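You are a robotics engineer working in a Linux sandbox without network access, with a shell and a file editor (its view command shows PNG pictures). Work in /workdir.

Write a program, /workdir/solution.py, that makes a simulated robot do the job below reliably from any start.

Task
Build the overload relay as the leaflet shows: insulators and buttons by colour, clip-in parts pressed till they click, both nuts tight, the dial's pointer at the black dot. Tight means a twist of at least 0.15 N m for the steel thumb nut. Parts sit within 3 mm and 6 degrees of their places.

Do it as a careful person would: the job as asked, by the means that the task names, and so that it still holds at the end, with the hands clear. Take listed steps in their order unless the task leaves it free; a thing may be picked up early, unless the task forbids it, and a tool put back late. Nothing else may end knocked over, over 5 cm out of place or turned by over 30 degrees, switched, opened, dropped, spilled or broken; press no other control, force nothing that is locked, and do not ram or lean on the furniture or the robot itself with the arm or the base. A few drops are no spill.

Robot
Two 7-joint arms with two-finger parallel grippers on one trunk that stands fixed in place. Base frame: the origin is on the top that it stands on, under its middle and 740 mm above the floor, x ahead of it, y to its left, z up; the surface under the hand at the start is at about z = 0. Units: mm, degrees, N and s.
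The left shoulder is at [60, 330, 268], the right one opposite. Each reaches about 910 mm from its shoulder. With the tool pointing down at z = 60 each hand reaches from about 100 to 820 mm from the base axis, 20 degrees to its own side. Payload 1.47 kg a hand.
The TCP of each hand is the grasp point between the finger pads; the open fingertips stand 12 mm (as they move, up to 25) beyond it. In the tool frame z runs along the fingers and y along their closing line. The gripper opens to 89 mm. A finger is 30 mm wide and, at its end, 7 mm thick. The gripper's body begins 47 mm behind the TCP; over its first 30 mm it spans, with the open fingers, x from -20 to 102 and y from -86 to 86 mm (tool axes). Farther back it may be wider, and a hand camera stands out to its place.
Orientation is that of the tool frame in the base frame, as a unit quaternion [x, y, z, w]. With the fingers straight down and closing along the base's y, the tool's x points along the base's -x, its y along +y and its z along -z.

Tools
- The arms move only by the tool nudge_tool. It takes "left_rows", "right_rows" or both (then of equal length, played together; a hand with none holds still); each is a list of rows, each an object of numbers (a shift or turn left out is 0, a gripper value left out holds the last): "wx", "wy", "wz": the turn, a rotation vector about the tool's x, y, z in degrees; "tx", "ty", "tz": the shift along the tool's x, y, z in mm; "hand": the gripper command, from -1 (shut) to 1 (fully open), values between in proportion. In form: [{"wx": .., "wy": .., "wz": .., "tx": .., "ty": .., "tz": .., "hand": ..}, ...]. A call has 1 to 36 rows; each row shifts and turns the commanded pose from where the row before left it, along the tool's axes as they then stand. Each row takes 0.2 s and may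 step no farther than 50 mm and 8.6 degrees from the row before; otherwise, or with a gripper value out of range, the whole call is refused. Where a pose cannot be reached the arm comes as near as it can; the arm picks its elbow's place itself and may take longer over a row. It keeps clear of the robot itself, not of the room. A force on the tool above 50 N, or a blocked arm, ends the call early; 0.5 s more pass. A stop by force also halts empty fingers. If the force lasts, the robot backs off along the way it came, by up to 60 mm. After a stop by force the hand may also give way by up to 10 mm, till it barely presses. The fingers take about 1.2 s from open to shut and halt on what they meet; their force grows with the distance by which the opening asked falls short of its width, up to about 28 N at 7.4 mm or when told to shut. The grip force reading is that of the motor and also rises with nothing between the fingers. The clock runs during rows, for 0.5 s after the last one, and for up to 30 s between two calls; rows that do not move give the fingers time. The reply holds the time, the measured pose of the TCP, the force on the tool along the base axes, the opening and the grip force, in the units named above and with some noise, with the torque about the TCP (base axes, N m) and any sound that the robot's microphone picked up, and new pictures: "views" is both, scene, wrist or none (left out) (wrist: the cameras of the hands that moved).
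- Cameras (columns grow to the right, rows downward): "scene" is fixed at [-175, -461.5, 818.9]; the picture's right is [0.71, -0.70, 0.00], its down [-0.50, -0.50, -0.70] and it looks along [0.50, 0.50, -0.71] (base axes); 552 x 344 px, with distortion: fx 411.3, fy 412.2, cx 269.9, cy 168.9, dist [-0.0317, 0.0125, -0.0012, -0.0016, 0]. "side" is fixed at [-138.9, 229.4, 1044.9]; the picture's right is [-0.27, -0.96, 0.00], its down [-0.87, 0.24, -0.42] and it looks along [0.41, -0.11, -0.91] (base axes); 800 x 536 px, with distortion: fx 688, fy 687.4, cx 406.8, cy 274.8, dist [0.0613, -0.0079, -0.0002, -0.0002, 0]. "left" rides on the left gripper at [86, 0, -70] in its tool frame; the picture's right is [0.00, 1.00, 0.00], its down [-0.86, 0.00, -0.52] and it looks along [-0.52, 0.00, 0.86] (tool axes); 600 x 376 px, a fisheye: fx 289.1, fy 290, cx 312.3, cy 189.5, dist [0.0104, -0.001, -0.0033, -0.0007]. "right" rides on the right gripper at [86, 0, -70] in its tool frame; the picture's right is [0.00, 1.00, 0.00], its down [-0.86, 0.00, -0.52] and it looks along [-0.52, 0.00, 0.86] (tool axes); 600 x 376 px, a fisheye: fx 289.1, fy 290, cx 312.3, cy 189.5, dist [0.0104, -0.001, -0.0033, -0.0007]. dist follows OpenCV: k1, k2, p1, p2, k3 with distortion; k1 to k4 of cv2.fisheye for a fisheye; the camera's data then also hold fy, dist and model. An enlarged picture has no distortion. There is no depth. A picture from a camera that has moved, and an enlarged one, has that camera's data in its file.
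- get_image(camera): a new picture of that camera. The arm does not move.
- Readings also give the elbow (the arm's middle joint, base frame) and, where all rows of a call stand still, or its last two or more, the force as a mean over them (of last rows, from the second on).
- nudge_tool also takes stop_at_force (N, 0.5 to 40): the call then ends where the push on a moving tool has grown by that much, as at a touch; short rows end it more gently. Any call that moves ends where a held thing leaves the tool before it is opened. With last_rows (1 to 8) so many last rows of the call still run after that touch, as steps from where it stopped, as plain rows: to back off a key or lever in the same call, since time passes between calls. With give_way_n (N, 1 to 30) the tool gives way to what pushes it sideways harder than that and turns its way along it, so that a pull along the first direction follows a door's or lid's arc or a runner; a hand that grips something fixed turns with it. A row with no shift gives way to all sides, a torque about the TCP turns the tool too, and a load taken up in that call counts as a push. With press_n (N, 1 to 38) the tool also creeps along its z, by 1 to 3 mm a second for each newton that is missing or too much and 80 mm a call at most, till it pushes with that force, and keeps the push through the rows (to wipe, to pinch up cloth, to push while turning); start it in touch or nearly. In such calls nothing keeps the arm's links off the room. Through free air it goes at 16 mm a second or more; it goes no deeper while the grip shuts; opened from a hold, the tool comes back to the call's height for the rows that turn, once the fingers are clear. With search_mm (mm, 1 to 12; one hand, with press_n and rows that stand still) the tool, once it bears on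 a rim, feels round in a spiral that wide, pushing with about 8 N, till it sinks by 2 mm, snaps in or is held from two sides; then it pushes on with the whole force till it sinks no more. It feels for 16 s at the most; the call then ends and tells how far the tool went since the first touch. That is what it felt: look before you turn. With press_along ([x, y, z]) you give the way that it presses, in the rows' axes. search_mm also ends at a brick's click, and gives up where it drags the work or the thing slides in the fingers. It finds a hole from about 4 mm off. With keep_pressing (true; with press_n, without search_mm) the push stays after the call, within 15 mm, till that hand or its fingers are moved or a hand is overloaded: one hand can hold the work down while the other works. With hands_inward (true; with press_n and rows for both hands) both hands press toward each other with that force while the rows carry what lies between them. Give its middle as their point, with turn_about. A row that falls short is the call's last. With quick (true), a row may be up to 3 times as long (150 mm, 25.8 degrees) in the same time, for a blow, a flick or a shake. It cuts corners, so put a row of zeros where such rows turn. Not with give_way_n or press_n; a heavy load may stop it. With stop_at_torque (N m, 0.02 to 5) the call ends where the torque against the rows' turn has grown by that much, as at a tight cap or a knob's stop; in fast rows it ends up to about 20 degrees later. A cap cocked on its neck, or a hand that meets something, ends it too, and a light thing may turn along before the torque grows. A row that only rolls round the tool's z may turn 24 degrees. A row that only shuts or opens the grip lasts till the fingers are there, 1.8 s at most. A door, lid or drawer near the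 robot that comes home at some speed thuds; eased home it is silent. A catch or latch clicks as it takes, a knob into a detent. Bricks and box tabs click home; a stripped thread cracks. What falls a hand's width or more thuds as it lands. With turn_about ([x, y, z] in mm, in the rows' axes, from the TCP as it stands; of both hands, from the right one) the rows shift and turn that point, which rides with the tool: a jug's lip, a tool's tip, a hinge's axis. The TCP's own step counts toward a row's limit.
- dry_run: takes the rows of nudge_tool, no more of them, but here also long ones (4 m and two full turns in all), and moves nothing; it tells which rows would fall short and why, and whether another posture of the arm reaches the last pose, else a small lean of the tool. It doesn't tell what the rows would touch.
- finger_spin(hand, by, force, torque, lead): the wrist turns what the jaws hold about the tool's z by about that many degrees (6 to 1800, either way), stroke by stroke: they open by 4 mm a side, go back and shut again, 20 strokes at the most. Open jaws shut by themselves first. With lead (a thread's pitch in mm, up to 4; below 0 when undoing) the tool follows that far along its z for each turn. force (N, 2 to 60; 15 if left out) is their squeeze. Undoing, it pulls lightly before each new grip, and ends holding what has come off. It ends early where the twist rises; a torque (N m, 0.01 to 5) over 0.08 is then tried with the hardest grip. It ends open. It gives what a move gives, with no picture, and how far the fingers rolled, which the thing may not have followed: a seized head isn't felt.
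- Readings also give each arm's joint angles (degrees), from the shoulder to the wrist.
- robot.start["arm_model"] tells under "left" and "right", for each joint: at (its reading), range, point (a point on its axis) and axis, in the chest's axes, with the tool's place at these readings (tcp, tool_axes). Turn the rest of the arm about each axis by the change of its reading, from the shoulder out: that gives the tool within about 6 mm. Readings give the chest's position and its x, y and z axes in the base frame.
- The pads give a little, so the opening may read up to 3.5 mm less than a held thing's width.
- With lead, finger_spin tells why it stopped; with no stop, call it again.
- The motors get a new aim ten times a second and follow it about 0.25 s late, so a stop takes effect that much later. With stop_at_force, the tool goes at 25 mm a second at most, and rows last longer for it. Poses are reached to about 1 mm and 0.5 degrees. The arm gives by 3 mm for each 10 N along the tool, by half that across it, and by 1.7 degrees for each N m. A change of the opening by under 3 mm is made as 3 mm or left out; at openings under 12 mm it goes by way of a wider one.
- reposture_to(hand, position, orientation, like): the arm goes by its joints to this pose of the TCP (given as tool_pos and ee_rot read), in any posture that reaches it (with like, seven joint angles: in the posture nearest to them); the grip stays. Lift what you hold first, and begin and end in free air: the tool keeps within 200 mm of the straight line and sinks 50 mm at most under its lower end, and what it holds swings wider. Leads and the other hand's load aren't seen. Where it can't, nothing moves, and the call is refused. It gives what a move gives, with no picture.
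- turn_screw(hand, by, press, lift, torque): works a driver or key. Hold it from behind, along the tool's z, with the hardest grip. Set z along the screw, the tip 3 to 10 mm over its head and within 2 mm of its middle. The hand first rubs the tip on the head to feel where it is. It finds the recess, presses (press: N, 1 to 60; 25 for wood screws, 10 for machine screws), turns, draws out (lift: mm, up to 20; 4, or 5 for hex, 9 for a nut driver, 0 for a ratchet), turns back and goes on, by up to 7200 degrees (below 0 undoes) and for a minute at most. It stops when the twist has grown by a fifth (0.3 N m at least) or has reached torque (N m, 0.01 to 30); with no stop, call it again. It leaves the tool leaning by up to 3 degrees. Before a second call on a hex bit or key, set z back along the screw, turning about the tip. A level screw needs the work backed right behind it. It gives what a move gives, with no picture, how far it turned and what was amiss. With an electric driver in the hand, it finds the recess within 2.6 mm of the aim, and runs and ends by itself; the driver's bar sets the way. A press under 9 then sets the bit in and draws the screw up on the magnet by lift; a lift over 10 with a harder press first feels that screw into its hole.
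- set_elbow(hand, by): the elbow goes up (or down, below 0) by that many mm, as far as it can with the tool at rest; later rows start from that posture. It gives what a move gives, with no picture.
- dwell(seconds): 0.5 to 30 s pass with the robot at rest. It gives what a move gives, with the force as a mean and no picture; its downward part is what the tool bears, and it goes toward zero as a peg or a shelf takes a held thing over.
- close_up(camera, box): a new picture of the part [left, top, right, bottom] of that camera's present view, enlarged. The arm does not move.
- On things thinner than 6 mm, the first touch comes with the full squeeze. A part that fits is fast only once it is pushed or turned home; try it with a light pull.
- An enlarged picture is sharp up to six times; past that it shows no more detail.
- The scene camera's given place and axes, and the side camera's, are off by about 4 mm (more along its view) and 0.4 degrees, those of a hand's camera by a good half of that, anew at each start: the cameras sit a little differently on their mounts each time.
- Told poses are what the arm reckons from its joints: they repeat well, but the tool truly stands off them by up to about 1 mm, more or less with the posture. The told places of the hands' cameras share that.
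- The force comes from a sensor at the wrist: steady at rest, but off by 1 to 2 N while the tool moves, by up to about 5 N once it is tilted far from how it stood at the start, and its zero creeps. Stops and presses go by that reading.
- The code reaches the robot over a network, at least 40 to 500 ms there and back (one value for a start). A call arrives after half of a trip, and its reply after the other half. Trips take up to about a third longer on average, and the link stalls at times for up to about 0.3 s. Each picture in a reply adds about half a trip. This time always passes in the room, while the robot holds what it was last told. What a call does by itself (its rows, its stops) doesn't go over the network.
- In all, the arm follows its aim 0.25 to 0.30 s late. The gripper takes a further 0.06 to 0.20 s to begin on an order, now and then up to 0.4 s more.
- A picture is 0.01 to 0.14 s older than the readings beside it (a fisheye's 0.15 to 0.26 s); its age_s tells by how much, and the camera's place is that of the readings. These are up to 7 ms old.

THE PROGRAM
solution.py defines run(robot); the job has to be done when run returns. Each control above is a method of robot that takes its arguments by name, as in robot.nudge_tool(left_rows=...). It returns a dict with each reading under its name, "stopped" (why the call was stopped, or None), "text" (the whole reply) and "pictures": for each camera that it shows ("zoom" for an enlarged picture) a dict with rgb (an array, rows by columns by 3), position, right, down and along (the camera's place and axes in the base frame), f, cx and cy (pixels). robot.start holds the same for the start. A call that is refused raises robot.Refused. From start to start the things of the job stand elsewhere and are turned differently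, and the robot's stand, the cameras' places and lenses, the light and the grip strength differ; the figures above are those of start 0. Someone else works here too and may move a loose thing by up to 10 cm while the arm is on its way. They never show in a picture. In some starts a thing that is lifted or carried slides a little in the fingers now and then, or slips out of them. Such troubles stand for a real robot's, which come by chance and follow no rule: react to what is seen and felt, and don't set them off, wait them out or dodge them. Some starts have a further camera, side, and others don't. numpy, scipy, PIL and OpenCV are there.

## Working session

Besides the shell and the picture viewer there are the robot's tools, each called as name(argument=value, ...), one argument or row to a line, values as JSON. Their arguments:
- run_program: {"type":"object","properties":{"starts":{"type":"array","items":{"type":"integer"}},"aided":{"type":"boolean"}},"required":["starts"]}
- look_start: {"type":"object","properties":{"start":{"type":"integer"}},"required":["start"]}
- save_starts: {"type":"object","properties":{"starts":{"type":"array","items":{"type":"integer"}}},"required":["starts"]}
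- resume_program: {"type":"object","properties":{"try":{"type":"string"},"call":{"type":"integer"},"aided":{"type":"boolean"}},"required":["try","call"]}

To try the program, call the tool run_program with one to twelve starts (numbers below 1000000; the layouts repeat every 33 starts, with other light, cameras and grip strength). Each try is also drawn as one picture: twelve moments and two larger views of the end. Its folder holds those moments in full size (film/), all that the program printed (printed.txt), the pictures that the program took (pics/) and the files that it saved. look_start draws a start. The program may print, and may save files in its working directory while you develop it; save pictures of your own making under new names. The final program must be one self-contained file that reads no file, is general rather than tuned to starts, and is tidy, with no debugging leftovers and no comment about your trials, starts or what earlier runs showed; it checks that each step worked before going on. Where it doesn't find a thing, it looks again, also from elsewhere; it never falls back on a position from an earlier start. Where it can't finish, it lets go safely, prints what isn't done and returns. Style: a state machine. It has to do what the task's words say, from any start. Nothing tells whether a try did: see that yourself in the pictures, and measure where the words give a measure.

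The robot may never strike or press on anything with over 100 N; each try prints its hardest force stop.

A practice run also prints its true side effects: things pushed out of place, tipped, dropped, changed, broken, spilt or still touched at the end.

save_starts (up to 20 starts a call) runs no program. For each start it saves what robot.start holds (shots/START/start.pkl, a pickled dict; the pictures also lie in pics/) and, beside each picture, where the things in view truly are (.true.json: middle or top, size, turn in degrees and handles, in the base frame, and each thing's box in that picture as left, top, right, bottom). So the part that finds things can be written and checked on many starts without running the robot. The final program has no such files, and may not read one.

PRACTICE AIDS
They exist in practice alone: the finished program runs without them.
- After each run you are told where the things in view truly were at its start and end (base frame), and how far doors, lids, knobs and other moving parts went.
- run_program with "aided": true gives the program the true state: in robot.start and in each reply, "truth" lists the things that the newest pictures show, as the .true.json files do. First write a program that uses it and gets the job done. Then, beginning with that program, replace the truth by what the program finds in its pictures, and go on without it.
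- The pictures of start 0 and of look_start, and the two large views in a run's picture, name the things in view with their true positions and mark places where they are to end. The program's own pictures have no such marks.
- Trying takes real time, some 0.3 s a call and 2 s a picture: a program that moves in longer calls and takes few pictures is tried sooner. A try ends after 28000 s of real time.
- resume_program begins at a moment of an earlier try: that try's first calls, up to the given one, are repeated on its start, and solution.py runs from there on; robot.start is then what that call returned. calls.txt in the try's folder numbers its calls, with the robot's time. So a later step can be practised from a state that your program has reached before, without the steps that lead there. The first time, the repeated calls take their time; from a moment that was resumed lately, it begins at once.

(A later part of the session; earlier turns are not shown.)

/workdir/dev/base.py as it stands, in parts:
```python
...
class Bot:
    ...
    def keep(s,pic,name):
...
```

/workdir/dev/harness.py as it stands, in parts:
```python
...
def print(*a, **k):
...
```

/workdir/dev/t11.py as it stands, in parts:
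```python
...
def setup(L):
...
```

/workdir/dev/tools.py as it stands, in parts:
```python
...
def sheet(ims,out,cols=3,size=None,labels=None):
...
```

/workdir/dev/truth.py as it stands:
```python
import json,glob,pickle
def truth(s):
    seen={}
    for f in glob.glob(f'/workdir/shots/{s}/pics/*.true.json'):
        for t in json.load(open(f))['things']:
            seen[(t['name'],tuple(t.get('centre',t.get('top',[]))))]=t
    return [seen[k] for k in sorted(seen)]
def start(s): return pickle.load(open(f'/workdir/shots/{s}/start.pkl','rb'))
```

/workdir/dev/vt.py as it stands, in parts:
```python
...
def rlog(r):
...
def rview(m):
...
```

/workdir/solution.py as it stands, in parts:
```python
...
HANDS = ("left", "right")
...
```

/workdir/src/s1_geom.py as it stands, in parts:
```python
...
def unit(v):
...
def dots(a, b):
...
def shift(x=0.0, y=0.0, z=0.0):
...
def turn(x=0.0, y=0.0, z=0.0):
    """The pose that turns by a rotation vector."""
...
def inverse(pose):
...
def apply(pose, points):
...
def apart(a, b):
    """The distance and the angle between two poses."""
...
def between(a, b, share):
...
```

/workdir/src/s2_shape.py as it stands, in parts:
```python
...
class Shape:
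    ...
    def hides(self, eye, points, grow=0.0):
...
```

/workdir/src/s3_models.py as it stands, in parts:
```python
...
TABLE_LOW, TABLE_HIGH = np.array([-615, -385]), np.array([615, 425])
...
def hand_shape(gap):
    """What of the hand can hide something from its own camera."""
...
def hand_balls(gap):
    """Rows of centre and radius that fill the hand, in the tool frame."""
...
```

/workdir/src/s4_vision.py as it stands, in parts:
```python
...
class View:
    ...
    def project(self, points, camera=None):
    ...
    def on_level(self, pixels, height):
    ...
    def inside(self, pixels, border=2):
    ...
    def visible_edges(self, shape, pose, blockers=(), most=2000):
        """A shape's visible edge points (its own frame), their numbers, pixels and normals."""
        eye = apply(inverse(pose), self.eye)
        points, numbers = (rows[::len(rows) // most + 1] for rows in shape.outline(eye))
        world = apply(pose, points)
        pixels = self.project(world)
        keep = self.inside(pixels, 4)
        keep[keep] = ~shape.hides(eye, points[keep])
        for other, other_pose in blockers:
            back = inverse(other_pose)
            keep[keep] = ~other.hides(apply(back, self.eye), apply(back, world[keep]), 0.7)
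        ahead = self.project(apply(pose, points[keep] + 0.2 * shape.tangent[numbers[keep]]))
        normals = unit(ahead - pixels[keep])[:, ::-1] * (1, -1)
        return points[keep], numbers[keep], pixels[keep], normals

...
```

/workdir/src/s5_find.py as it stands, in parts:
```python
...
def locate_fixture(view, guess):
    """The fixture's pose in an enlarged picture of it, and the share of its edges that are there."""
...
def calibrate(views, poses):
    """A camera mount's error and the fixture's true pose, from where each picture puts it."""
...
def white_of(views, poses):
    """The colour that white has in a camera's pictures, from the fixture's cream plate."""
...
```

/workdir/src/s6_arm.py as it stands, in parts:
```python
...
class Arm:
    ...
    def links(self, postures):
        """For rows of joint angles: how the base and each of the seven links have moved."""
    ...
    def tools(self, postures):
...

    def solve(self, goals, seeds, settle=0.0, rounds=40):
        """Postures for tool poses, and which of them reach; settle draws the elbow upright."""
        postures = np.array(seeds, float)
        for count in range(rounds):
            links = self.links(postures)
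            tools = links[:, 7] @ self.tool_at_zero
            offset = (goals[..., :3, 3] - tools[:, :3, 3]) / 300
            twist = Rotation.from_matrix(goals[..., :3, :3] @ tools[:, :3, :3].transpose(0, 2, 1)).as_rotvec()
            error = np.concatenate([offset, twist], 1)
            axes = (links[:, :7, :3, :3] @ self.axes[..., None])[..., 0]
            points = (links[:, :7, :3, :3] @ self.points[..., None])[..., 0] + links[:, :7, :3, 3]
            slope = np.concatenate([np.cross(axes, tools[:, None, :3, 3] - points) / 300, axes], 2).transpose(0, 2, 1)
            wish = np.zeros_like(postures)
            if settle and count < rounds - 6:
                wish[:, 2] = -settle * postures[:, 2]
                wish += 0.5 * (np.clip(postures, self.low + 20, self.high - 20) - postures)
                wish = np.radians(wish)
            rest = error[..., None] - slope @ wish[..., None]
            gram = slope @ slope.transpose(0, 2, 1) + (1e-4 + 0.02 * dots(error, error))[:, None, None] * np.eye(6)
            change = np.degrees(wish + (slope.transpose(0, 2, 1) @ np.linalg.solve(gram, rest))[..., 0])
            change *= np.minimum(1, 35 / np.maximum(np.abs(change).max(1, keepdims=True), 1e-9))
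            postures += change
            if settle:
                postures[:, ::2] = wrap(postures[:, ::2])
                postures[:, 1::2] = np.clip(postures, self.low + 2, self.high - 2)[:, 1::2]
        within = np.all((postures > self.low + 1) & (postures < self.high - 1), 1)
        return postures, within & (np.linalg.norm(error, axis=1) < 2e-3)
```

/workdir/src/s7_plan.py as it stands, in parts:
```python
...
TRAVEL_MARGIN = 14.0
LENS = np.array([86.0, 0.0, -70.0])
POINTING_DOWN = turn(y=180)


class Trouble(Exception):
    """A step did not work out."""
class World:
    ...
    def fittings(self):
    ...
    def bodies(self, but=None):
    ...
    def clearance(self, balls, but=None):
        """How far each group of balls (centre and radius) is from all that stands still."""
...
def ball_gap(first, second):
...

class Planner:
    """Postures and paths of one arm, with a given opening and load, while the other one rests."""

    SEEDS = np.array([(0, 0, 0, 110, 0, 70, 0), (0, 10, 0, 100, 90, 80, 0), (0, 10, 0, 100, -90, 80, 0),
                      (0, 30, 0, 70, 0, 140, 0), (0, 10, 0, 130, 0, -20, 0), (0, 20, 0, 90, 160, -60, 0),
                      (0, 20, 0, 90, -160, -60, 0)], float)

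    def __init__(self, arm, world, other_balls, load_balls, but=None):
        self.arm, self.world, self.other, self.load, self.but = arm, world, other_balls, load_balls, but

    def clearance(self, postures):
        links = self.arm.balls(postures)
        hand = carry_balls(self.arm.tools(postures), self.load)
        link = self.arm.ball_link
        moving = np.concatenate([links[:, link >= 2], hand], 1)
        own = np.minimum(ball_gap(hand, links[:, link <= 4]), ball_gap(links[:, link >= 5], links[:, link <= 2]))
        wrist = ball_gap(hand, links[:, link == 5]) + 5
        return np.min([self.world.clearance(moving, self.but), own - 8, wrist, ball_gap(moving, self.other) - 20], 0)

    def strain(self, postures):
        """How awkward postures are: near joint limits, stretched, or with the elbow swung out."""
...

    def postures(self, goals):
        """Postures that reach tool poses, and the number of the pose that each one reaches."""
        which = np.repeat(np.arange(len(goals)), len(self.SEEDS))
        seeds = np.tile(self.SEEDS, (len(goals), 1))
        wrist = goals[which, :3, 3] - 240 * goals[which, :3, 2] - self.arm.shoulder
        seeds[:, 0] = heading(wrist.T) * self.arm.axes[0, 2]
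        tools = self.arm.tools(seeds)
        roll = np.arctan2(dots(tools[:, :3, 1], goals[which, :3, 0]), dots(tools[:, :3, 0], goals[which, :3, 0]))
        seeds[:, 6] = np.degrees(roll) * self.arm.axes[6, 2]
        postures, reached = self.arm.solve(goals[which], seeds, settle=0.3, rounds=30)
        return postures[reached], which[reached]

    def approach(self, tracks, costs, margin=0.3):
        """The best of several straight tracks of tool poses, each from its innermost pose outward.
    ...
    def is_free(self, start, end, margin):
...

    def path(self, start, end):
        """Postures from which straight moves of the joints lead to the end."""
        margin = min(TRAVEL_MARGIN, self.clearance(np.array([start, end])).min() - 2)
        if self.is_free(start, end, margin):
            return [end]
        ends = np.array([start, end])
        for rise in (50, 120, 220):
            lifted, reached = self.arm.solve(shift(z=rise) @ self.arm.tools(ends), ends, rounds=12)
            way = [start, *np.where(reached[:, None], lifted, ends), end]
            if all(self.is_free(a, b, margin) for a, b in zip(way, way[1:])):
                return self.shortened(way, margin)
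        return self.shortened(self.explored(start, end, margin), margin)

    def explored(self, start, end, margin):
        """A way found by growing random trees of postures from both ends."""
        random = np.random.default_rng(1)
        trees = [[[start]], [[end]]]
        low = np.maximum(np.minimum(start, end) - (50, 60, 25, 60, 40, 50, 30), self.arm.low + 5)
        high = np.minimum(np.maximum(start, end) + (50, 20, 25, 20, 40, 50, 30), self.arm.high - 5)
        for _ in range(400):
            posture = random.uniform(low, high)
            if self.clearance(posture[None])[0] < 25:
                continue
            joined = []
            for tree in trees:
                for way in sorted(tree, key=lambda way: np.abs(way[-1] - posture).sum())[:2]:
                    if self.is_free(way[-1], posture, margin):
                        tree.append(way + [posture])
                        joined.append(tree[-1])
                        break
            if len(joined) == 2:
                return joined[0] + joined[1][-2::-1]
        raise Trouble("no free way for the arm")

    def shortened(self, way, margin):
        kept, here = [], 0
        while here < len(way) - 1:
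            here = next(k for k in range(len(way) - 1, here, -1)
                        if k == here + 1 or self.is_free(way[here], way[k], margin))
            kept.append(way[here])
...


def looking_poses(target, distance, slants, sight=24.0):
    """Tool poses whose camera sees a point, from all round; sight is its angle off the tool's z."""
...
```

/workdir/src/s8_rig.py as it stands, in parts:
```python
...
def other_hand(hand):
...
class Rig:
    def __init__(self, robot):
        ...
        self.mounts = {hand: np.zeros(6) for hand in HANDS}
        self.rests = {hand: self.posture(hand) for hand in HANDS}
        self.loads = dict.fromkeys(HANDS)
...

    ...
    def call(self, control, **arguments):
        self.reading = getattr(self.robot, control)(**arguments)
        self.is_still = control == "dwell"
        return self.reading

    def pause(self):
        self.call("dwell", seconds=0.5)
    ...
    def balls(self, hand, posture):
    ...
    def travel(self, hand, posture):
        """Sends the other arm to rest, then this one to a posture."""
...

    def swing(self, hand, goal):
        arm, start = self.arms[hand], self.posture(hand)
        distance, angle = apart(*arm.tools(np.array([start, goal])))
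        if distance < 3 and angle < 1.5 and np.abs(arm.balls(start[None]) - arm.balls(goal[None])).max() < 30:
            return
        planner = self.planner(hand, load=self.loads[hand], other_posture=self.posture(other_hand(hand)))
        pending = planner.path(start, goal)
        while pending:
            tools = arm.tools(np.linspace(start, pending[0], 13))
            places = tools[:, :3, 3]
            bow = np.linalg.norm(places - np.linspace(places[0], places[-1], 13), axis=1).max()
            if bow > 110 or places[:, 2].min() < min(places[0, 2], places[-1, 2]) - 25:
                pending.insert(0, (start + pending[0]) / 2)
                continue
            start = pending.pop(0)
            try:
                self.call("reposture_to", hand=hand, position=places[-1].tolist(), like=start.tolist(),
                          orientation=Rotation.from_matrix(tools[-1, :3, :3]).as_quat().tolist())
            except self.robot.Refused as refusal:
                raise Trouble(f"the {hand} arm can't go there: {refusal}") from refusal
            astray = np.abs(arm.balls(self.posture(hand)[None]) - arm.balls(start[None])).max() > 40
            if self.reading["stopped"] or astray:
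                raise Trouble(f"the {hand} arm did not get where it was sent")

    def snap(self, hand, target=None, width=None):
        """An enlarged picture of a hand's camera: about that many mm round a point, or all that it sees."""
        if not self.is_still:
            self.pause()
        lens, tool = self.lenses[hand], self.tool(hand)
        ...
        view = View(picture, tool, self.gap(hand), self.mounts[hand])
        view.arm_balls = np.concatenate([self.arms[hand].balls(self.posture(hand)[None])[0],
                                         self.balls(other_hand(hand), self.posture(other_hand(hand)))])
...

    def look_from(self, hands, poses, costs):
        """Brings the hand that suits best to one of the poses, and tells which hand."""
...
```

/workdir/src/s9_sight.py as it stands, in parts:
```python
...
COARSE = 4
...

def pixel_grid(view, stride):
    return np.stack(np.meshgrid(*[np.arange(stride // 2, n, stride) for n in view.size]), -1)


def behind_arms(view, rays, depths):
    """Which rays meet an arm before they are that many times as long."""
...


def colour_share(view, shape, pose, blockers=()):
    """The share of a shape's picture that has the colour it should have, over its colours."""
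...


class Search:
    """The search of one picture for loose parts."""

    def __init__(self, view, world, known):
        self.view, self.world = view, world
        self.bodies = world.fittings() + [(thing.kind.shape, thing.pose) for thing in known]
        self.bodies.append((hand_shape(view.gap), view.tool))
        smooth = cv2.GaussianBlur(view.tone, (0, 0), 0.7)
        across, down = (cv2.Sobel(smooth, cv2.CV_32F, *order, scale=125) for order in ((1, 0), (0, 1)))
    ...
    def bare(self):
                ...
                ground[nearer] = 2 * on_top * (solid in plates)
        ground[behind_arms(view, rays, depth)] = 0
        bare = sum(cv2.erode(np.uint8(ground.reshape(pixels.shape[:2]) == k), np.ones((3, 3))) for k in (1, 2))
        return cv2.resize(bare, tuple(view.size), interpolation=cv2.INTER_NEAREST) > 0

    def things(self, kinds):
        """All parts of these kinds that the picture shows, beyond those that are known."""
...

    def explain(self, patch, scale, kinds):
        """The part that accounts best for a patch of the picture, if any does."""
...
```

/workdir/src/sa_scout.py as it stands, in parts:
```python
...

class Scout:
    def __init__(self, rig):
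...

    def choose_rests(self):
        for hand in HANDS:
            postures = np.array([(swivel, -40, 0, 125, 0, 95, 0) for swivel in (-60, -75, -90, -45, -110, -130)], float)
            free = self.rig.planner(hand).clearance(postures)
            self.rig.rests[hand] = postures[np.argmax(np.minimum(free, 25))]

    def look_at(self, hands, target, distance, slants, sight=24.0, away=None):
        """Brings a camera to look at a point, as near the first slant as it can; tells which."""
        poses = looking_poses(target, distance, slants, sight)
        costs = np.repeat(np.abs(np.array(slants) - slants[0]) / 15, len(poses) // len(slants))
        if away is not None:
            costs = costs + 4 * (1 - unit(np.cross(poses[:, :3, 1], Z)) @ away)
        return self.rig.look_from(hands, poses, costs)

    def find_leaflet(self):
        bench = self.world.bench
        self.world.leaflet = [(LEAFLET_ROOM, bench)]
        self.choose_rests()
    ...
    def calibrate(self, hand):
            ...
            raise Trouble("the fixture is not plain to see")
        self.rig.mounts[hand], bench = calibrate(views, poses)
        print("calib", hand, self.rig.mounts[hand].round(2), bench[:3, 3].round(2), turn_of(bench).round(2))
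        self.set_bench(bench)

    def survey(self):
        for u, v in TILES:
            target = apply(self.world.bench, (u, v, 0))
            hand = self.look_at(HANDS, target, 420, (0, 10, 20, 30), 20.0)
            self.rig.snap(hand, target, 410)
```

View /tmp/b.png

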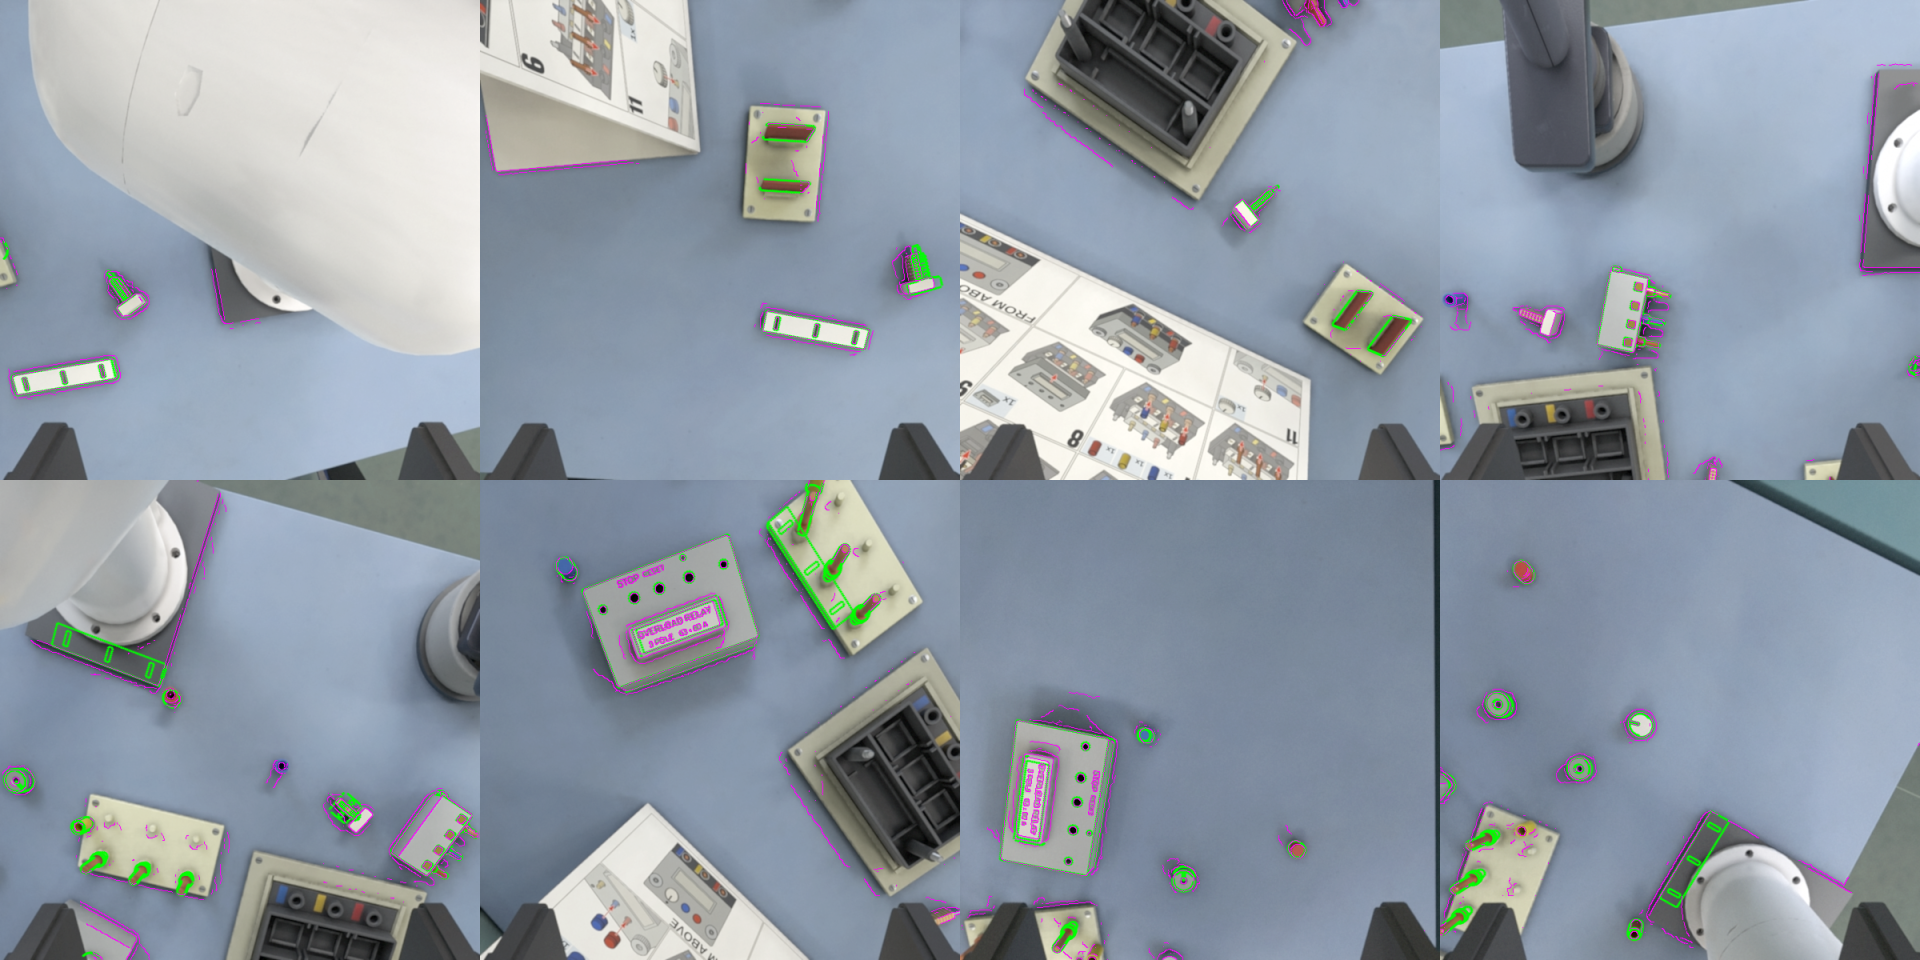

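View /tmp/a.png

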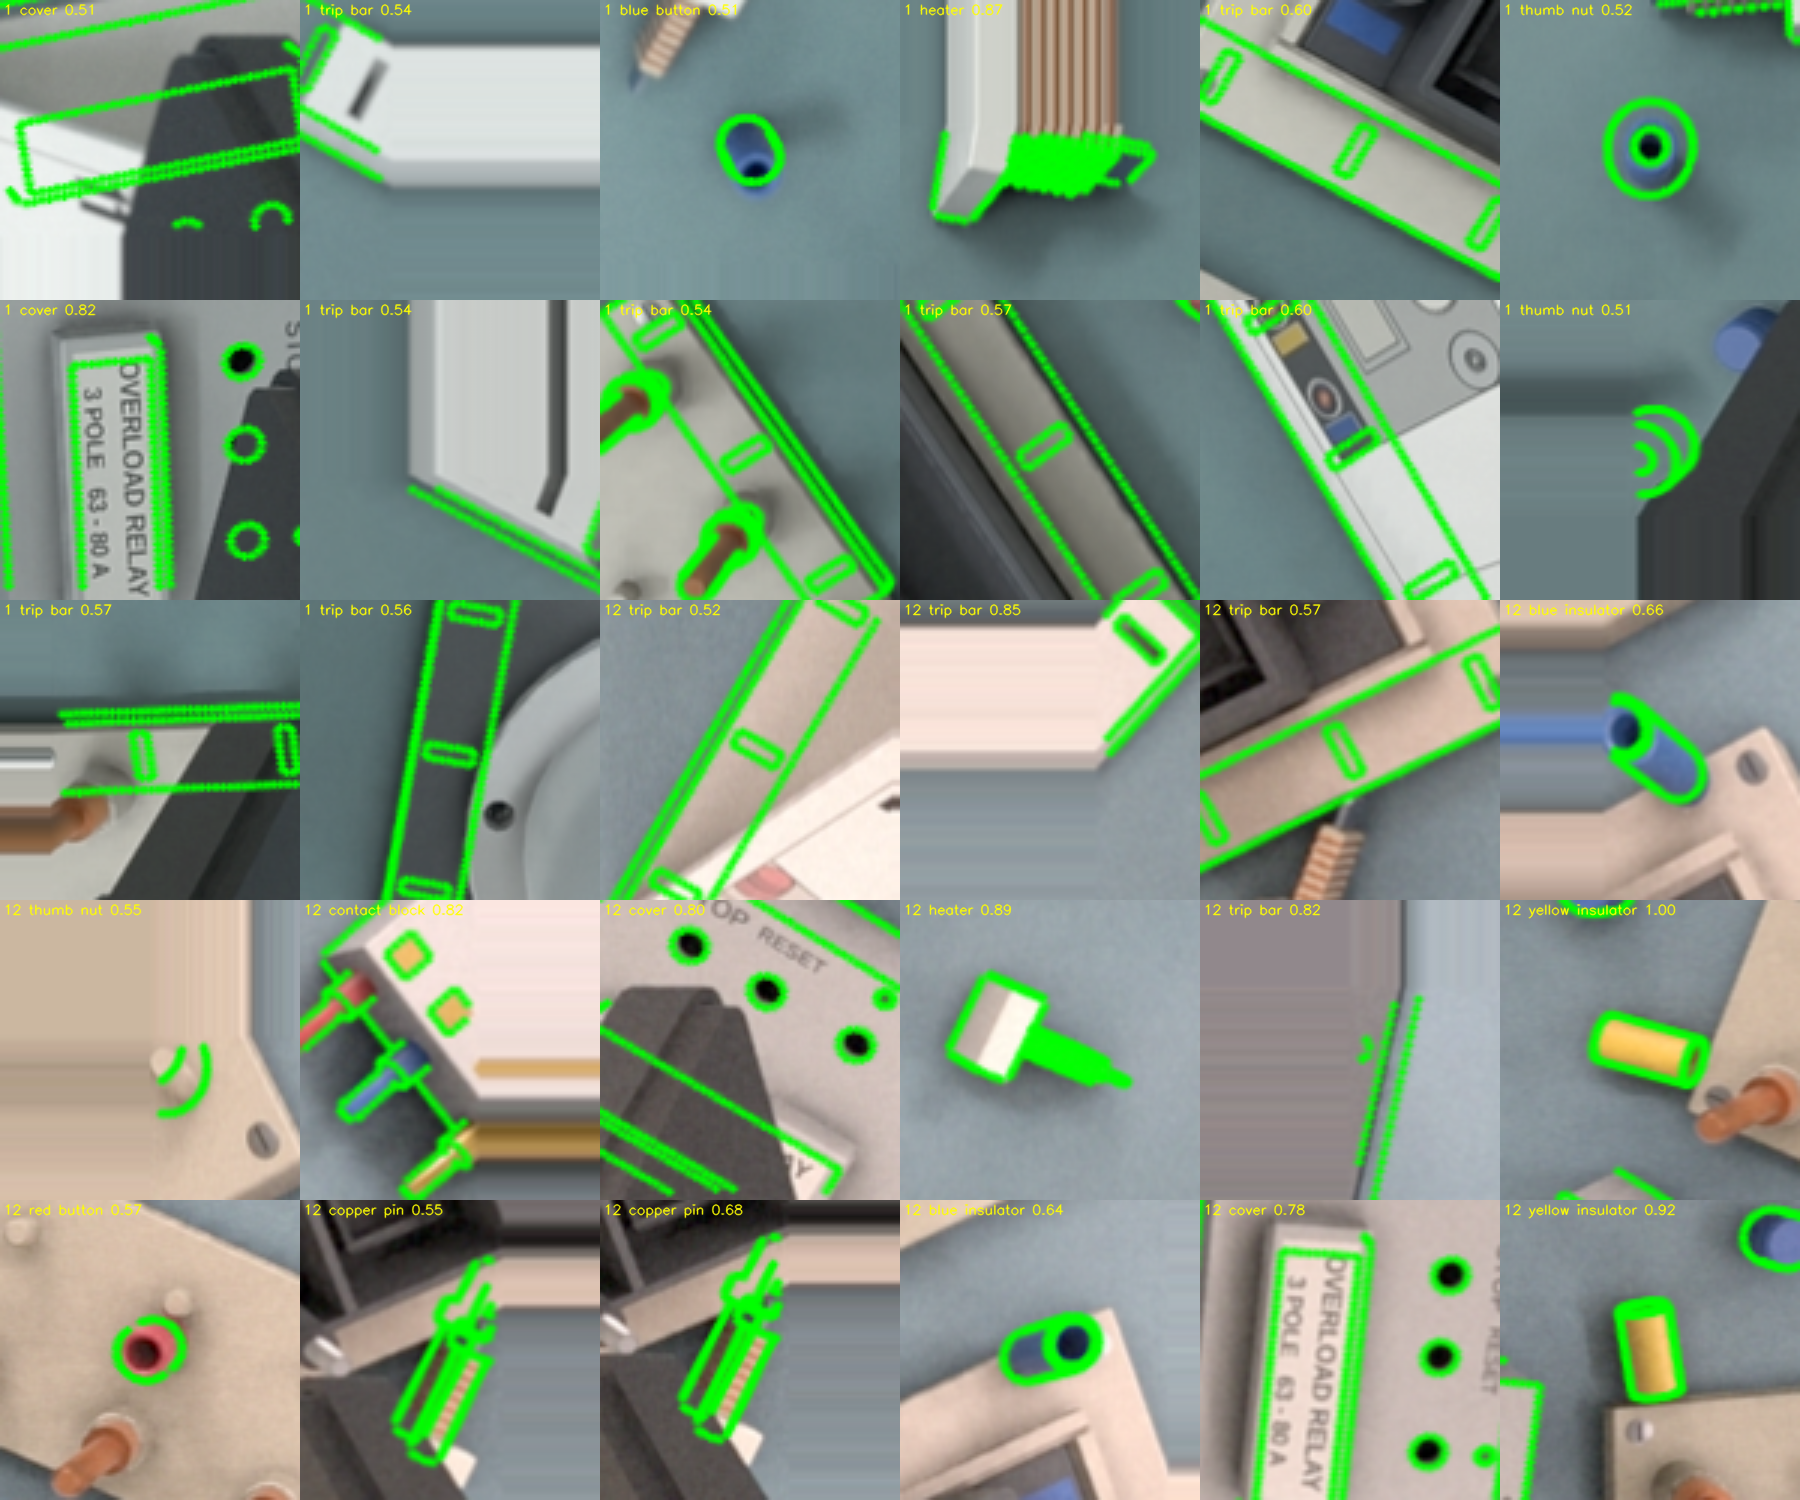

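```bash
cd /workdir && cat dev/t7.py | head -30 && cat runs/009_start23/log.txt | tail -30 && cat > dev/recal.py <<'EOF'
from t7 import *
import sys
# recompute mounts and bench of old survey runs with the present calibration
for d in sorted(sum((glob.glob('/workdir/runs/'+a) for a in sys.argv[1:]),[])):
    L=rlog(d)
    if not any(m['by']=='survey' for m in L['views']): continue
    out={}
    for h in HANDS:
        ms=[m for m in L['views'] if m['by']=='calibrate' and m['hand']==h]
        vs=[rview(m) for m in ms]; ps=[locate_fixture(v,m['bench'])[0] for v,m in zip(vs,ms)]
        out[h]=calibrate(vs,ps)
    L['mounts']={h:out[h][0] for h in HANDS}; L['bench']=between(out['left'][1],out['right'][1],.5)
    for m in L['views']:
        if m['by']=='survey': m['mount']=L['mounts'][m['hand']]; m['bench']=L['bench']
    pickle.dump(L,open(d+'/log.pkl','wb')); print(L['s'],np.round(apart(out['left'][1],out['right'][1]),2))
EOF
cd dev && (python recal.py '007*' '008*' '009_start1*' & python recal.py '009_start[02-9]*'; wait)
```

```text
from vt import *
from truth import *
import json
def frame(s):
    T=truth(s); p=np.mean([t['centre'] for t in T if t['name']=='copper pin'],0); b=np.mean([t['centre'] for t in T if 'barrier' in t['name']],0)
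    yaw=heading(p-b)-heading([195+289.5,-38-83])
    return shift(p[0],p[1],p[2]-35)@turn(z=yaw)@shift(-195,38)
def proj(P,X):
    v=(X-P['position'])@np.array([P['right'],P['down'],P['along']]).T
    f=v[...,:2]/np.maximum(v[...,2:],1); r2=np.minimum((f**2).sum(-1,keepdims=True),2); d=P['dist']
    return f*(1+d[0]*r2+d[1]*r2*r2)*[P['f'],P['fy']]+[P['cx'],P['cy']]
if __name__=='__main__':
    from scipy.optimize import least_squares
    P=json.load(open('../runs/004_start0/pics/002_zoom.json')); P['rgb']=np.zeros((538,800,3),np.uint8); v=View(P); F=frame(0)
    def corners(x): return apply(shift(x[0],x[1],2)@turn(z=x[2])@turn(x=x[3]),[(-x[4]/2,x[5],0),(x[4]/2,x[5],0),(x[4]/2,0,0),(-x[4]/2,0,0)])
    r=least_squares(lambda x:(v.project(apply(F,corners(x)))-[(36,162),(637,13),(697,386),(189,531)]).ravel(),[0,170,0,60,400,300]); print(r.x.round(1),r.fun.round(1),corners(r.x).round())
    ims=[];L=[]
    for s in [1,2,4,6,8,11,14,20,23,25,12,17,21,28,31]:
        F=frame(s); P=start(s)['pictures']['side']
        u,w=np.meshgrid(np.arange(-700,700,3.6),np.arange(600,-500,-3.6)); im=P['rgb'].copy()
        cv2.polylines(im,[proj(P,apply(F,corners(r.x))).astype(np.int32)],True,(255,0,0),2)
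        ims.append(cv2.remap(im,proj(P,apply(F,np.stack([u,w,0*u],-1))).astype(np.float32),None,1)); L.append(s)
        cv2.line(ims[-1],(0,int(200/3.6)),(400,int(200/3.6)),(0,255,0),1)
    sheet(ims,'/tmp/a.png',5,None,L)
    rel={}
    for s in range(33):
        for t in truth(s): rel.setdefault(t['name'],[]).append([*apply(inverse(frame(s)),t['centre']),t['tilt']])
    for n,a in rel.items(): a=np.array(a); print(n,a.min(0).round(),a.max(0).round(),(a[:,3]>0).sum(),len(a), (a[:,2]>15).sum())
[20]   calib view 0.85008365 [-0.8  5.4  3. ] [ 66.  19.   0. 100.   1.  67.   6.]
[20] calib left [ 1.83 -1.49  1.35 -0.29  0.04 -0.66] [ 268.66 -133.86   -3.63] [ -0.1   -0.01 -48.82]
[31]   calib view 0.8701863 [-1.6 -3.1  2.7] [ 52. -34.   0. 157.  -7.  58. -84.]
[34]   calib view 0.88837653 [ 1.3 -2.8  3. ] [  32.  -14.   -0.  140.    9.   69. -152.]
[38]   calib view 0.9227548 [ 3.5 -1.7  1.4] [  12.  -34.   -0.  160. -154.  -41.  -66.]
[42]   calib view 0.8699484 [2.3 3.  2.3] [ 33. -32.   1. 154.   7.  59.  70.]
[42] calib right [-2.12  1.38  2.19 -0.3   0.    0.02] [ 268.84 -134.07   -3.26] [ -0.11   0.01 -49.2 ]
[64] Traceback (most recent call last):
  File "solution.py", line 1110, in run
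    _run(_Recorder(robot))
    ~~~~^^^^^^^^^^^^^^^^^^
  File "solution.py", line 1072, in run
    scout.survey()
    ~~~~~~~~~~~~^^
  File "solution.py", line 1064, in survey
    hand = self.look_at(HANDS, target, 420, (0, 10, 20, 30), 20.0)
  File "solution.py", line 1027, in look_at
    return self.rig.look_from(hands, poses, costs)
           ~~~~~~~~~~~~~~~~~~^^^^^^^^^^^^^^^^^^^^^
  File "solution.py", line 974, in look_from
    self.travel(hand, posture)
    ~~~~~~~~~~~^^^^^^^^^^^^^^^
  File "solution.py", line 917, in travel
    self.swing(other, self.rests[other])
    ~~~~~~~~~~^^^^^^^^^^^^^^^^^^^^^^^^^^
  File "solution.py", line 942, in swing
    raise Trouble(f"the {hand} arm did not get where it was sent")
<run_path>.Trouble: the left arm did not get where it was sent

[64] real 80 s, cpu 5 s, calls 64, pictures 14
1 [2.   0.14]
20 [0.96 0.06]
3 [1.18 0.05]
4 [1.25 0.11]
11 [1.89 0.12]
12 [0.65 0.36]
14 [1.01 0.12]
17 [2.   0.07]
0 [1.38 0.1 ]
23 [0.47 0.18]
27 [2.19 0.31]
30 [1.77 0.16]
5 [0.35 0.13]
6 [0.56 0.13]
8 [0.99 0.08]
9 [0.46 0.21]
```

```bash
cd /workdir/dev && cat > t12.py <<'EOF'
from t11 import *
L=rlog('../runs/009_start23'); W,white=setup(L)
for i,(n,k,r,t) in enumerate(L['calls']):
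    if n=='reposture_to' and k['hand']=='left': print(i,np.round(k['like']),np.round(r['left_joint angles']),np.round(k['position']))
A={h:Arm(h,L['start']) for h in HANDS}
print(A['left'].low,A['left'].high,A['left'].axes.round(1).tolist(),A['right'].axes.round(1).tolist())
P=Planner(A['left'],W,np.array([[0,-900,0,1.]]),hand_balls(88))
for q2,q4,q6 in ((-40,125,95),(-55,135,100),(-30,130,80),(-20,140,60)):
    Q=np.array([(s,q2,0,q4,0,q6,0) for s in (-30,-45,-60,-75,-90,-110,-130,-150)],float)
    print(q2,P.clearance(Q).round(),A['left'].tools(Q)[2,:3,3].round(), A['left'].balls(Q)[2,21].round())
EOF
python t12.py
```

```text
5 [ 61.  11.  -0.  63. -13. 108. -83.] [ 59.  12.   2.  62. -14. 108. -83.] [348. -61. 471.]
8 [  69.    3.   -0.  124.   -4.   48. -149.] [  55.    3.   13.  124.   -5.   48. -148.] [ 246. -120.  175.]
11 [ 55.   8.   0. 118.  21.  54. -97.] [ 48.   8.   8. 118.  20.  54. -96.] [ 296. -110.  172.]
14 [ 72.  29.  -0.  85.  -7.  79. -26.] [ 73.  29.  -2.  86.  -6.  78. -26.] [ 256. -185.  169.]
17 [ 66.  19.   0. 100.   1.  67.   5.] [ 66.  19.   0. 100.   1.  67.   6.] [ 277. -157.  175.]
20 [ 52. -27. -18. 141.  -8.  55.  26.] [ 49. -26. -16. 141.  -6.  54.  24.] [377. 121. 244.]
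21 [ 76. -18.  -7.  94. -22.  49.   2.] [ 73. -18.  -4.  94. -20.  49.   2.] [ 296. -133.  648.]
22 [101. -10.   4.  47. -36.  44. -21.] [ 96. -10.   8.  47. -33.  43. -22.] [  22.  -35. 1013.]
23 [ 28. -22.  12.  60. -37.  83. -23.] [ 26. -23.  12.  60. -36.  83. -24.] [355. 218. 854.]
24 [-46. -35.  19.  73. -38. 123. -26.] [-45. -35.  19.  73. -38. 123. -26.] [149. 464. 700.]
25 [-58. -33. -19.  63.   5.  67.  22.] [-56. -34. -19.  63.   4.  67.  23.] [ 41. 600. 914.]
26 [-110.  -40.    0.  125.    0.   95.    0.] [-106.  -40.   -2.  125.   -1.   95.    2.] [-29. 576. 387.]
44 [-116.  -24.  -17.   94.  -28.  127.  -39.] [-112.  -25.  -20.   93.  -29.  128.  -37.] [-192.  398.  499.]
45 [-68. -38.   1.  90. -37. 126. -58.] [-66. -38.   0.  90. -38. 127. -56.] [-22. 510. 598.]
46 [-21. -52.  19.  87. -46. 125. -77.] [-21. -52.  19.  87. -47. 126. -76.] [ 85. 408. 683.]
47 [ 61. -41.  14.  81. -46.  82. -24.] [ 58. -42.  14.  81. -44.  81. -25.] [202. 162. 835.]
48 [142. -31.   9.  74. -46.  39.  28.] [137. -31.  10.  75. -41.  38.  26.] [-187.  172.  977.]
49 [162. -35.   9. 104. -21.  77.  25.] [156. -36.  12. 105. -18.  76.  23.] [-287.  210.  589.]
50 [145. -17.  -0. 120.  -8.  82. -54.] [141. -17.   3. 120.  -8.  82. -55.] [-221.   89.  307.]
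53 [ 138.  -32.   15.   79.   25.   56. -158.] [ 138.  -32.   16.   79.   26.   56. -158.] [-313.  301.  842.]
54 [  83.  -33.    9.   78.   32.   54. -127.] [  83.  -33.    9.   78.   32.   53. -127.] [-77.  17. 884.]
55 [ 27. -33.   3.  76.  39.  51. -96.] [ 29. -33.   2.  76.  37.  51. -95.] [256.  94. 923.]
56 [  36.  -41.   -2.  108.   21.   80. -127.] [  38.  -41.   -2.  108.   20.   80. -126.] [281.  84. 584.]
57 [  45.  -49.   -6.  139.    3.  109. -158.] [  46.  -50.   -7.  139.    3.  109. -157.] [166. 227. 321.]
60 [  33.  -10.    0.  113.   16.   90. -128.] [  34.  -10.   -1.  113.   16.   90. -128.] [336.  69. 321.]
63 [ -15.  -71.   17.  100.    9.  119. -130.] [ 76. -42.  17.  96. -26. 132. -61.] [112. 212. 561.]
[-175. -116. -175.   -3. -175.  -95. -175.] [175. 118. 175. 181. 175. 178. 175.] [[0.0, 0.0, -1.0], [0.0, 1.0, 0.0], [0.0, 0.0, -1.0], [-0.0, 1.0, -0.0], [0.0, 0.0, -1.0], [0.0, 1.0, -0.0], [0.0, -0.0, -1.0]] [[0.0, 0.0, 1.0], [0.0, 1.0, 0.0], [0.0, -0.0, 1.0], [0.0, 1.0, -0.0], [0.0, 0.0, 1.0], [0.0, 1.0, -0.0], [0.0, 0.0, 1.0]]
-40 [-87. -92. -73. -31.  31.  50.  50.  50.] [191. 557. 387.] [158. 489. 631.  50.]
-55 [-16. -20.  -5.  29.  40.  40.  40.  40.] [155. 494. 368.] [121. 426. 613.  50.]
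-30 [-149. -155. -133.  -84.  -11.  -10.  -10.  -10.] [223. 612. 318.] [189. 544. 563.  50.]
-20 [-184. -190. -166. -113. -117. -117. -118. -118.] [241. 642. 211.] [207. 574. 455.  50.]
```

```bash
cd /workdir && python - <<'EOF'
import re
p='src/s7_plan.py'; s=open(p).read()
a=s.index('    def path(self, start, end):'); b=s.index('    def shortened')
s=s[:a]+'''    def path(self, start, end):
        """Postures from which straight moves of the joints lead to the end."""
        margin = min(TRAVEL_MARGIN, self.clearance(np.array([start, end])).min() - 2)
        if self.is_free(start, end, margin):
            return [end]
        trees = [[[start]], [[end]]]
        for posture in self.stopovers(np.array([start, end])):
            joined = []
            for tree in trees:
                for way in sorted(tree, key=lambda way: np.abs(way[-1] - posture).sum())[:3]:
                    if self.is_free(way[-1], posture, margin):
                        tree.append(way + [posture])
                        joined.append(tree[-1])
                        break
            if len(joined) == 2:
                return self.shortened(joined[0] + joined[1][-2::-1], margin)
        raise Trouble("no free way for the arm")

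    def stopovers(self, ends):
        """Free postures to go by: the ends lifted, then the arm drawn in, then random ones."""
        rises = np.array([shift(z=rise) for rise in (30, 70, 130, 220)])
        goals = (rises[:, None] @ self.arm.tools(ends)).reshape(-1, 4, 4)
        lifted, reached = self.arm.solve(goals, np.tile(ends, (len(rises), 1)), rounds=12)
        random = np.random.default_rng(1)
        between_ends = ends[0] + random.uniform(size=(300, 7)) * (ends[1] - ends[0])
        drawn_in = np.concatenate([ends, between_ends[:100]]) * (1, 0, 0, 0, 0, 0, 1) + DRAWN_IN
        drawn_in[2:] += random.normal(size=(100, 7)) * (25, 15, 0, 15, 10, 20, 50)
        anywhere = between_ends + random.normal(size=(300, 7)) * (30, 25, 10, 25, 25, 30, 30) - (0, 15, 0, 15, 0, 0, 0)
        postures = np.clip(np.concatenate([lifted[reached], drawn_in, anywhere]), self.arm.low + 3, self.arm.high - 3)
        return postures[self.clearance(postures) > TRAVEL_MARGIN + 4]

'''+s[b:]
s=s.replace('''        wrist = ball_gap(hand, links[:, link == 5]) + 5
        return np.min([self.world.clearance(moving, self.but), own - 8, wrist, ball_gap(moving, self.other) - 20], 0)
''','''        forearm = ball_gap(hand, links[:, link == 5])
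        over_shoulder = np.linalg.norm(links[:, link == 6][:, 0, :2] - self.arm.shoulder[:2], axis=1)
        return np.min([self.world.clearance(moving, self.but), own - 8, forearm + 5, over_shoulder - 75,
                       ball_gap(moving, self.other) - 20], 0)
''')
s=s.replace('''POINTING_DOWN = turn(y=180)
''','''POINTING_DOWN = turn(y=180)
DRAWN_IN = np.array([0.0, -52, 0, 136, 0, 96, 0])
''')
s=s.replace('''class Planner:
''','''def behind_balls(eye, points, balls):
    rays, offsets = points - eye, balls[:, :3] - eye
    along = np.clip(rays @ offsets.T / dots(rays, rays)[:, None], 0, 1)
    square = dots(offsets, offsets) - 2 * along * (rays @ offsets.T) + along ** 2 * dots(rays, rays)[:, None]
    return (square < (balls[:, 3] + 8) ** 2).any(1)


def behind_bodies(eye, points, bodies):
    hidden = np.zeros(len(points), bool)
    for shape, pose in bodies:
        hidden |= shape.hides(apply(inverse(pose), eye), apply(inverse(pose), points), 0.7 + shape.leeway)
    return hidden


class Planner:
''')
s=s.replace('''    def postures(self, goals):''','''    def blindness(self, posture, points):
        """The share of some points that the hand's camera can't see in a posture."""
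        eye = apply(self.arm.tools(posture[None])[0], LENS)
        balls = np.concatenate([self.arm.balls(posture[None])[0], self.other])
        return np.mean(behind_balls(eye, points, balls) | behind_bodies(eye, points, self.world.bodies(self.but)))

    def postures(self, goals):''')
open(p,'w').write(s)

p='src/s8_rig.py'; s=open(p).read()
a=s.index('    def swing(self, hand, goal):'); b=s.index('    def snap(')
s=s[:a]+'''    def swing(self, hand, goal):
        arm = self.arms[hand]
        for _ in range(3):
            start = self.posture(hand)
            distance, angle = apart(*arm.tools(np.array([start, goal])))
            if distance < 3 and angle < 1.5 and arm.alike(start, goal):
                return
            planner = self.planner(hand, load=self.loads[hand], other_posture=self.posture(other_hand(hand)))
            way = [start] + planner.path(start, goal)
            if all(self.follow(hand, *leg) for leg in zip(way, way[1:])):
                return
        raise Trouble(f"the {hand} arm did not get where it was sent")

    def follow(self, hand, start, end):
        """Moves by the joints, in legs short enough for the tool not to stray; tells if it arrived."""
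        arm = self.arms[hand]
        tools = arm.tools(np.linspace(start, end, 13))
        places = tools[:, :3, 3]
        bow = np.linalg.norm(places - np.linspace(places[0], places[-1], 13), axis=1).max()
        if bow > 110 or places[:, 2].min() < min(places[0, 2], places[-1, 2]) - 25:
            return self.follow(hand, start, (start + end) / 2) and self.follow(hand, (start + end) / 2, end)
        self.call("reposture_to", hand=hand, position=places[-1].tolist(), like=end.tolist(),
                  orientation=Rotation.from_matrix(tools[-1, :3, :3]).as_quat().tolist())
        if self.reading["stopped"]:
            raise Trouble(f"the {hand} arm was stopped on its way")
        return arm.alike(self.posture(hand), end)

'''+s[b:]
s=s.replace('''        self.reading = getattr(self.robot, control)(**arguments)
''','''        try:
            self.reading = getattr(self.robot, control)(**arguments)
        except self.robot.Refused as refusal:
            raise Trouble(f"{control} was refused: {refusal}") from refusal
''')
a=s.index('    def look_from(')
s=s[:a]+'''    def look_from(self, hands, poses, costs, points=None, but=None):
        """Brings the hand that suits best to one of the poses, to see some points; tells which hand."""
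        options = []
        for hand in hands:
            planner = self.planner(hand, load=self.loads[hand], but=but)
            postures, which = planner.postures(poses)
            if not len(which):
                continue
            cost = costs[which] + planner.strain(postures) + np.abs(postures - self.posture(hand)).max(1) / 200
            free = planner.clearance(postures) > TRAVEL_MARGIN + 8
            for k in np.flatnonzero(free)[np.argsort(cost[free])]:
                if all(cost[k] < option[0] for option in options):
                    blindness = 0 if points is None else planner.blindness(postures[k], points)
                    options.append((cost[k] + 8 * blindness, hand, postures[k]))
        if not options:
            raise Trouble("no hand can look from there")
        _, hand, posture = min(options, key=lambda option: option[0])
        self.travel(hand, posture)
        return hand


'''
s=s.replace('''        self.rests =''','''        self.whites = {hand: np.ones(3) for hand in HANDS}
        self.rests =''')
s=s.replace('''        view.arm_balls = np''','''        view.white = self.whites[hand]
        view.arm_balls = np''')
open(p,'w').write(s)

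p='src/s7_plan.py'; s=open(p).read()
s=s.replace('''        postures, reached = self.arm.solve(goals[which], seeds, settle=0.3, rounds=30)
        return postures[reached], which[reached]
''','''        postures, reached = self.arm.solve(goals[which], seeds, settle=0.3, rounds=30)
        _, distinct = np.unique(np.c_[which, np.round(postures / 20)][reached], axis=0, return_index=True)
        return postures[reached][distinct], which[reached][distinct]
''')
open(p,'w').write(s)

p='src/s6_arm.py'; s=open(p).read()
s=s.replace('''    def solve(''','''    def alike(self, first, second):
        return np.abs(self.balls(first[None]) - self.balls(second[None])).max() < 35

    def solve(''')
open(p,'w').write(s)

p='src/s4_vision.py'; s=open(p).read()
s=s.replace('''        for other, other_pose in blockers:
            back = inverse(other_pose)
            keep[keep] = ~other.hides(apply(back, self.eye), apply(back, world[keep]), 0.7)
''','''        keep[keep] = ~behind_bodies(self.eye, world[keep], blockers)
''')
open(p,'w').write(s)

p='src/s9_sight.py'; s=open(p).read()
a=s.index('def behind_arms'); b=s.index('def colour_share')
s=s[:a]+s[b:]
s=s.replace('''        ground[behind_arms(view, rays, depth)] = 0
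        bare = sum(cv2.erode(np.uint8(ground.reshape(pixels.shape[:2]) == k), np.ones((3, 3))) for k in (1, 2))
''','''        ground[behind_balls(view.eye, view.eye + rays * depth[:, None], view.arm_balls)] = 0
        bare = sum(cv2.erode(np.uint8(ground.reshape(pixels.shape[:2]) == k), disc(3 * self.scale / COARSE)) for k in (1, 2))
''')
s=s.replace('''def pixel_grid''','''def disc(radius):
    return cv2.getStructuringElement(cv2.MORPH_ELLIPSE, (2 * int(np.ceil(radius)) + 1,) * 2)


def pixel_grid''')
s=s.replace('''    def __init__(self, view, world, known):
        self.view, self.world = view, world
        self.bodies = world.fittings() + [(thing.kind.shape, thing.pose) for thing in known]
        self.bodies.append((hand_shape(view.gap), view.tool))
''','''    def __init__(self, view, world):
        self.view, self.world, self.height = view, world, world.bench[2, 3] + 10
        self.scale = view.focal[0] / np.linalg.norm(view.on_level(view.middle, self.height) - view.eye)
        self.bodies = world.bodies() + [(hand_shape(view.gap), view.tool)]
''')
a=s.index('    def things(self, kinds):'); b=s.index('    def explain(')
s=s[:a]+'''    def patches(self):
        """The groups of unexplained edges, the largest first."""
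        _, labels = cv2.connectedComponents(cv2.dilate(np.uint8(self.unexplained), disc(2.5 * self.scale)))
        sizes = np.bincount(labels[self.unexplained])
        return [Patch(self, labels == k) for k in np.argsort(-sizes) if sizes[k] > 14 * self.scale]

'''+s[b:]
s=s.replace('''class Search:''','''class Patch:
    def __init__(self, search, mask):
        pixels = np.argwhere(mask)[:, ::-1]
        self.mask, self.low, self.high = mask, pixels.min(0), pixels.max(0)
        self.extent = np.linalg.norm(self.high - self.low) / search.scale
        self.spot = search.view.on_level((self.low + self.high) / 2, search.height)


class Search:''')
open(p,'w').write(s)

p='src/sa_scout.py'; s=open(p).read()
a=s.index('TILES ='); b=s.index('class Scout')
s=s[:a]+'\n\n'+s[b:]
a=s.index('    def choose_rests'); b=s.index('    def find_leaflet')
s=s[:a]+'''    def choose_rests(self):
        """An arm rests drawn in, swivelled as far outward as the wall and the leaflet allow."""
        postures = DRAWN_IN + np.outer(np.arange(40, -66, -5), np.eye(7)[0])
        for hand in HANDS:
            free = self.rig.planner(hand).clearance(postures) > 24
            first = free.argmax()
            self.rig.rests[hand] = postures[first + np.argmin(np.append(free[first + 1:], False))]

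    def look_at(self, hands, target, distance, slants, sight=24.0, away=None, points=None, but=None):
        """Brings a camera to look at a point, as near the first slant as it can; tells which."""
        poses = looking_poses(target, distance, slants, sight)
        costs = np.repeat(np.abs(np.array(slants) - slants[0]) / 15, len(poses) // len(slants))
        if away is not None:
            costs = costs + 4 * (1 - unit(np.cross(poses[:, :3, 1], Z)) @ away)
        return self.rig.look_from(hands, poses, costs, points, but)

'''+s[b:]
s=s.replace('''        self.rig.mounts[hand], bench = calibrate(views, poses)
''','''        self.rig.whites[hand] = white_of(views, poses)
        self.rig.mounts[hand], bench = calibrate(views, poses)
''')
a=s.index('    def survey')
s=s[:a]+'''    def survey(self):
        grid = np.mgrid[TABLE_LOW[0] + 15:TABLE_HIGH[0]:25, TABLE_LOW[1] + 15:TABLE_HIGH[1] - 30:25, 16:17].reshape(3, -1).T
        points = apply(self.world.bench, grid)
        likely = 1 / (1 + (grid[:, 0] / 480) ** 8 + (grid[:, 1] / 290) ** 8)
        likely[(np.abs(grid[:, 0]) < 260) & (grid[:, 1] > 230)] *= 0.2
        tiles = np.linalg.norm(grid[::3, None] - grid, axis=2) < 190
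        for slants in ((0, 12, 24, 36),):
            unseen = likely.copy()
            while (tiles @ unseen).max() > 12:
                tile = tiles[np.argmax(tiles @ unseen)]
                target = points[::3][np.argmax(tiles @ unseen)]
                print("tile", apply(inverse(self.world.bench), target).round(), (tiles @ unseen).max().round())
                try:
                    hand = self.look_at(HANDS, target, 420, slants, 20.0, points=points[tile & (unseen > 0)])
                except Trouble as e:
                    print(e)
                    unseen[tile] *= 0.5
                    continue
                view = self.rig.snap(hand, target, 410)
                self.zoom(hand, view)
                hidden = behind_balls(view.eye, points, view.arm_balls) | behind_bodies(view.eye, points, self.world.bodies() + [(hand_shape(view.gap), view.tool)])
                unseen[view.inside(view.project(points), 15) & ~hidden] = 0
                unseen[tile] *= 0.4

    def zoom(self, hand, view):
        for patch in Search(view, self.world).patches():
            self.rig.snap(hand, patch.spot, max(1.3 * patch.extent + 30, 130))


'''
open(p,'w').write(s)
EOF
cat > dev/t12.py <<'EOF'
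from t11 import *
ims=[]
for d in ('009_start17','009_start12','009_start6'):
    L=rlog('../runs/'+d); W,white=setup(L); n=0
    for m in [m for m in L['views'] if m['by']=='survey']:
        v=rview(m); v.white=white[m['hand']]; t=time.time(); S=Search(v,W); P=S.patches(); n+=len(P)
        im=v.rgb.copy(); im[S.unexplained]=(255,0,255)
        for p in P: cv2.rectangle(im,p.low,p.high,(0,255,0),1)
        ims.append(im)
    print(d,n,time.time()-t)
sheet(ims[1:5]+ims[9:13]+ims[16:17]+ims[18:21],'/tmp/b.png',4,480)
EOF
cd dev && python t12.py
```

```text
009_start17 96 0.14237618446350098
009_start12 97 0.14510035514831543
009_start6 105 0.12124896049499512
```

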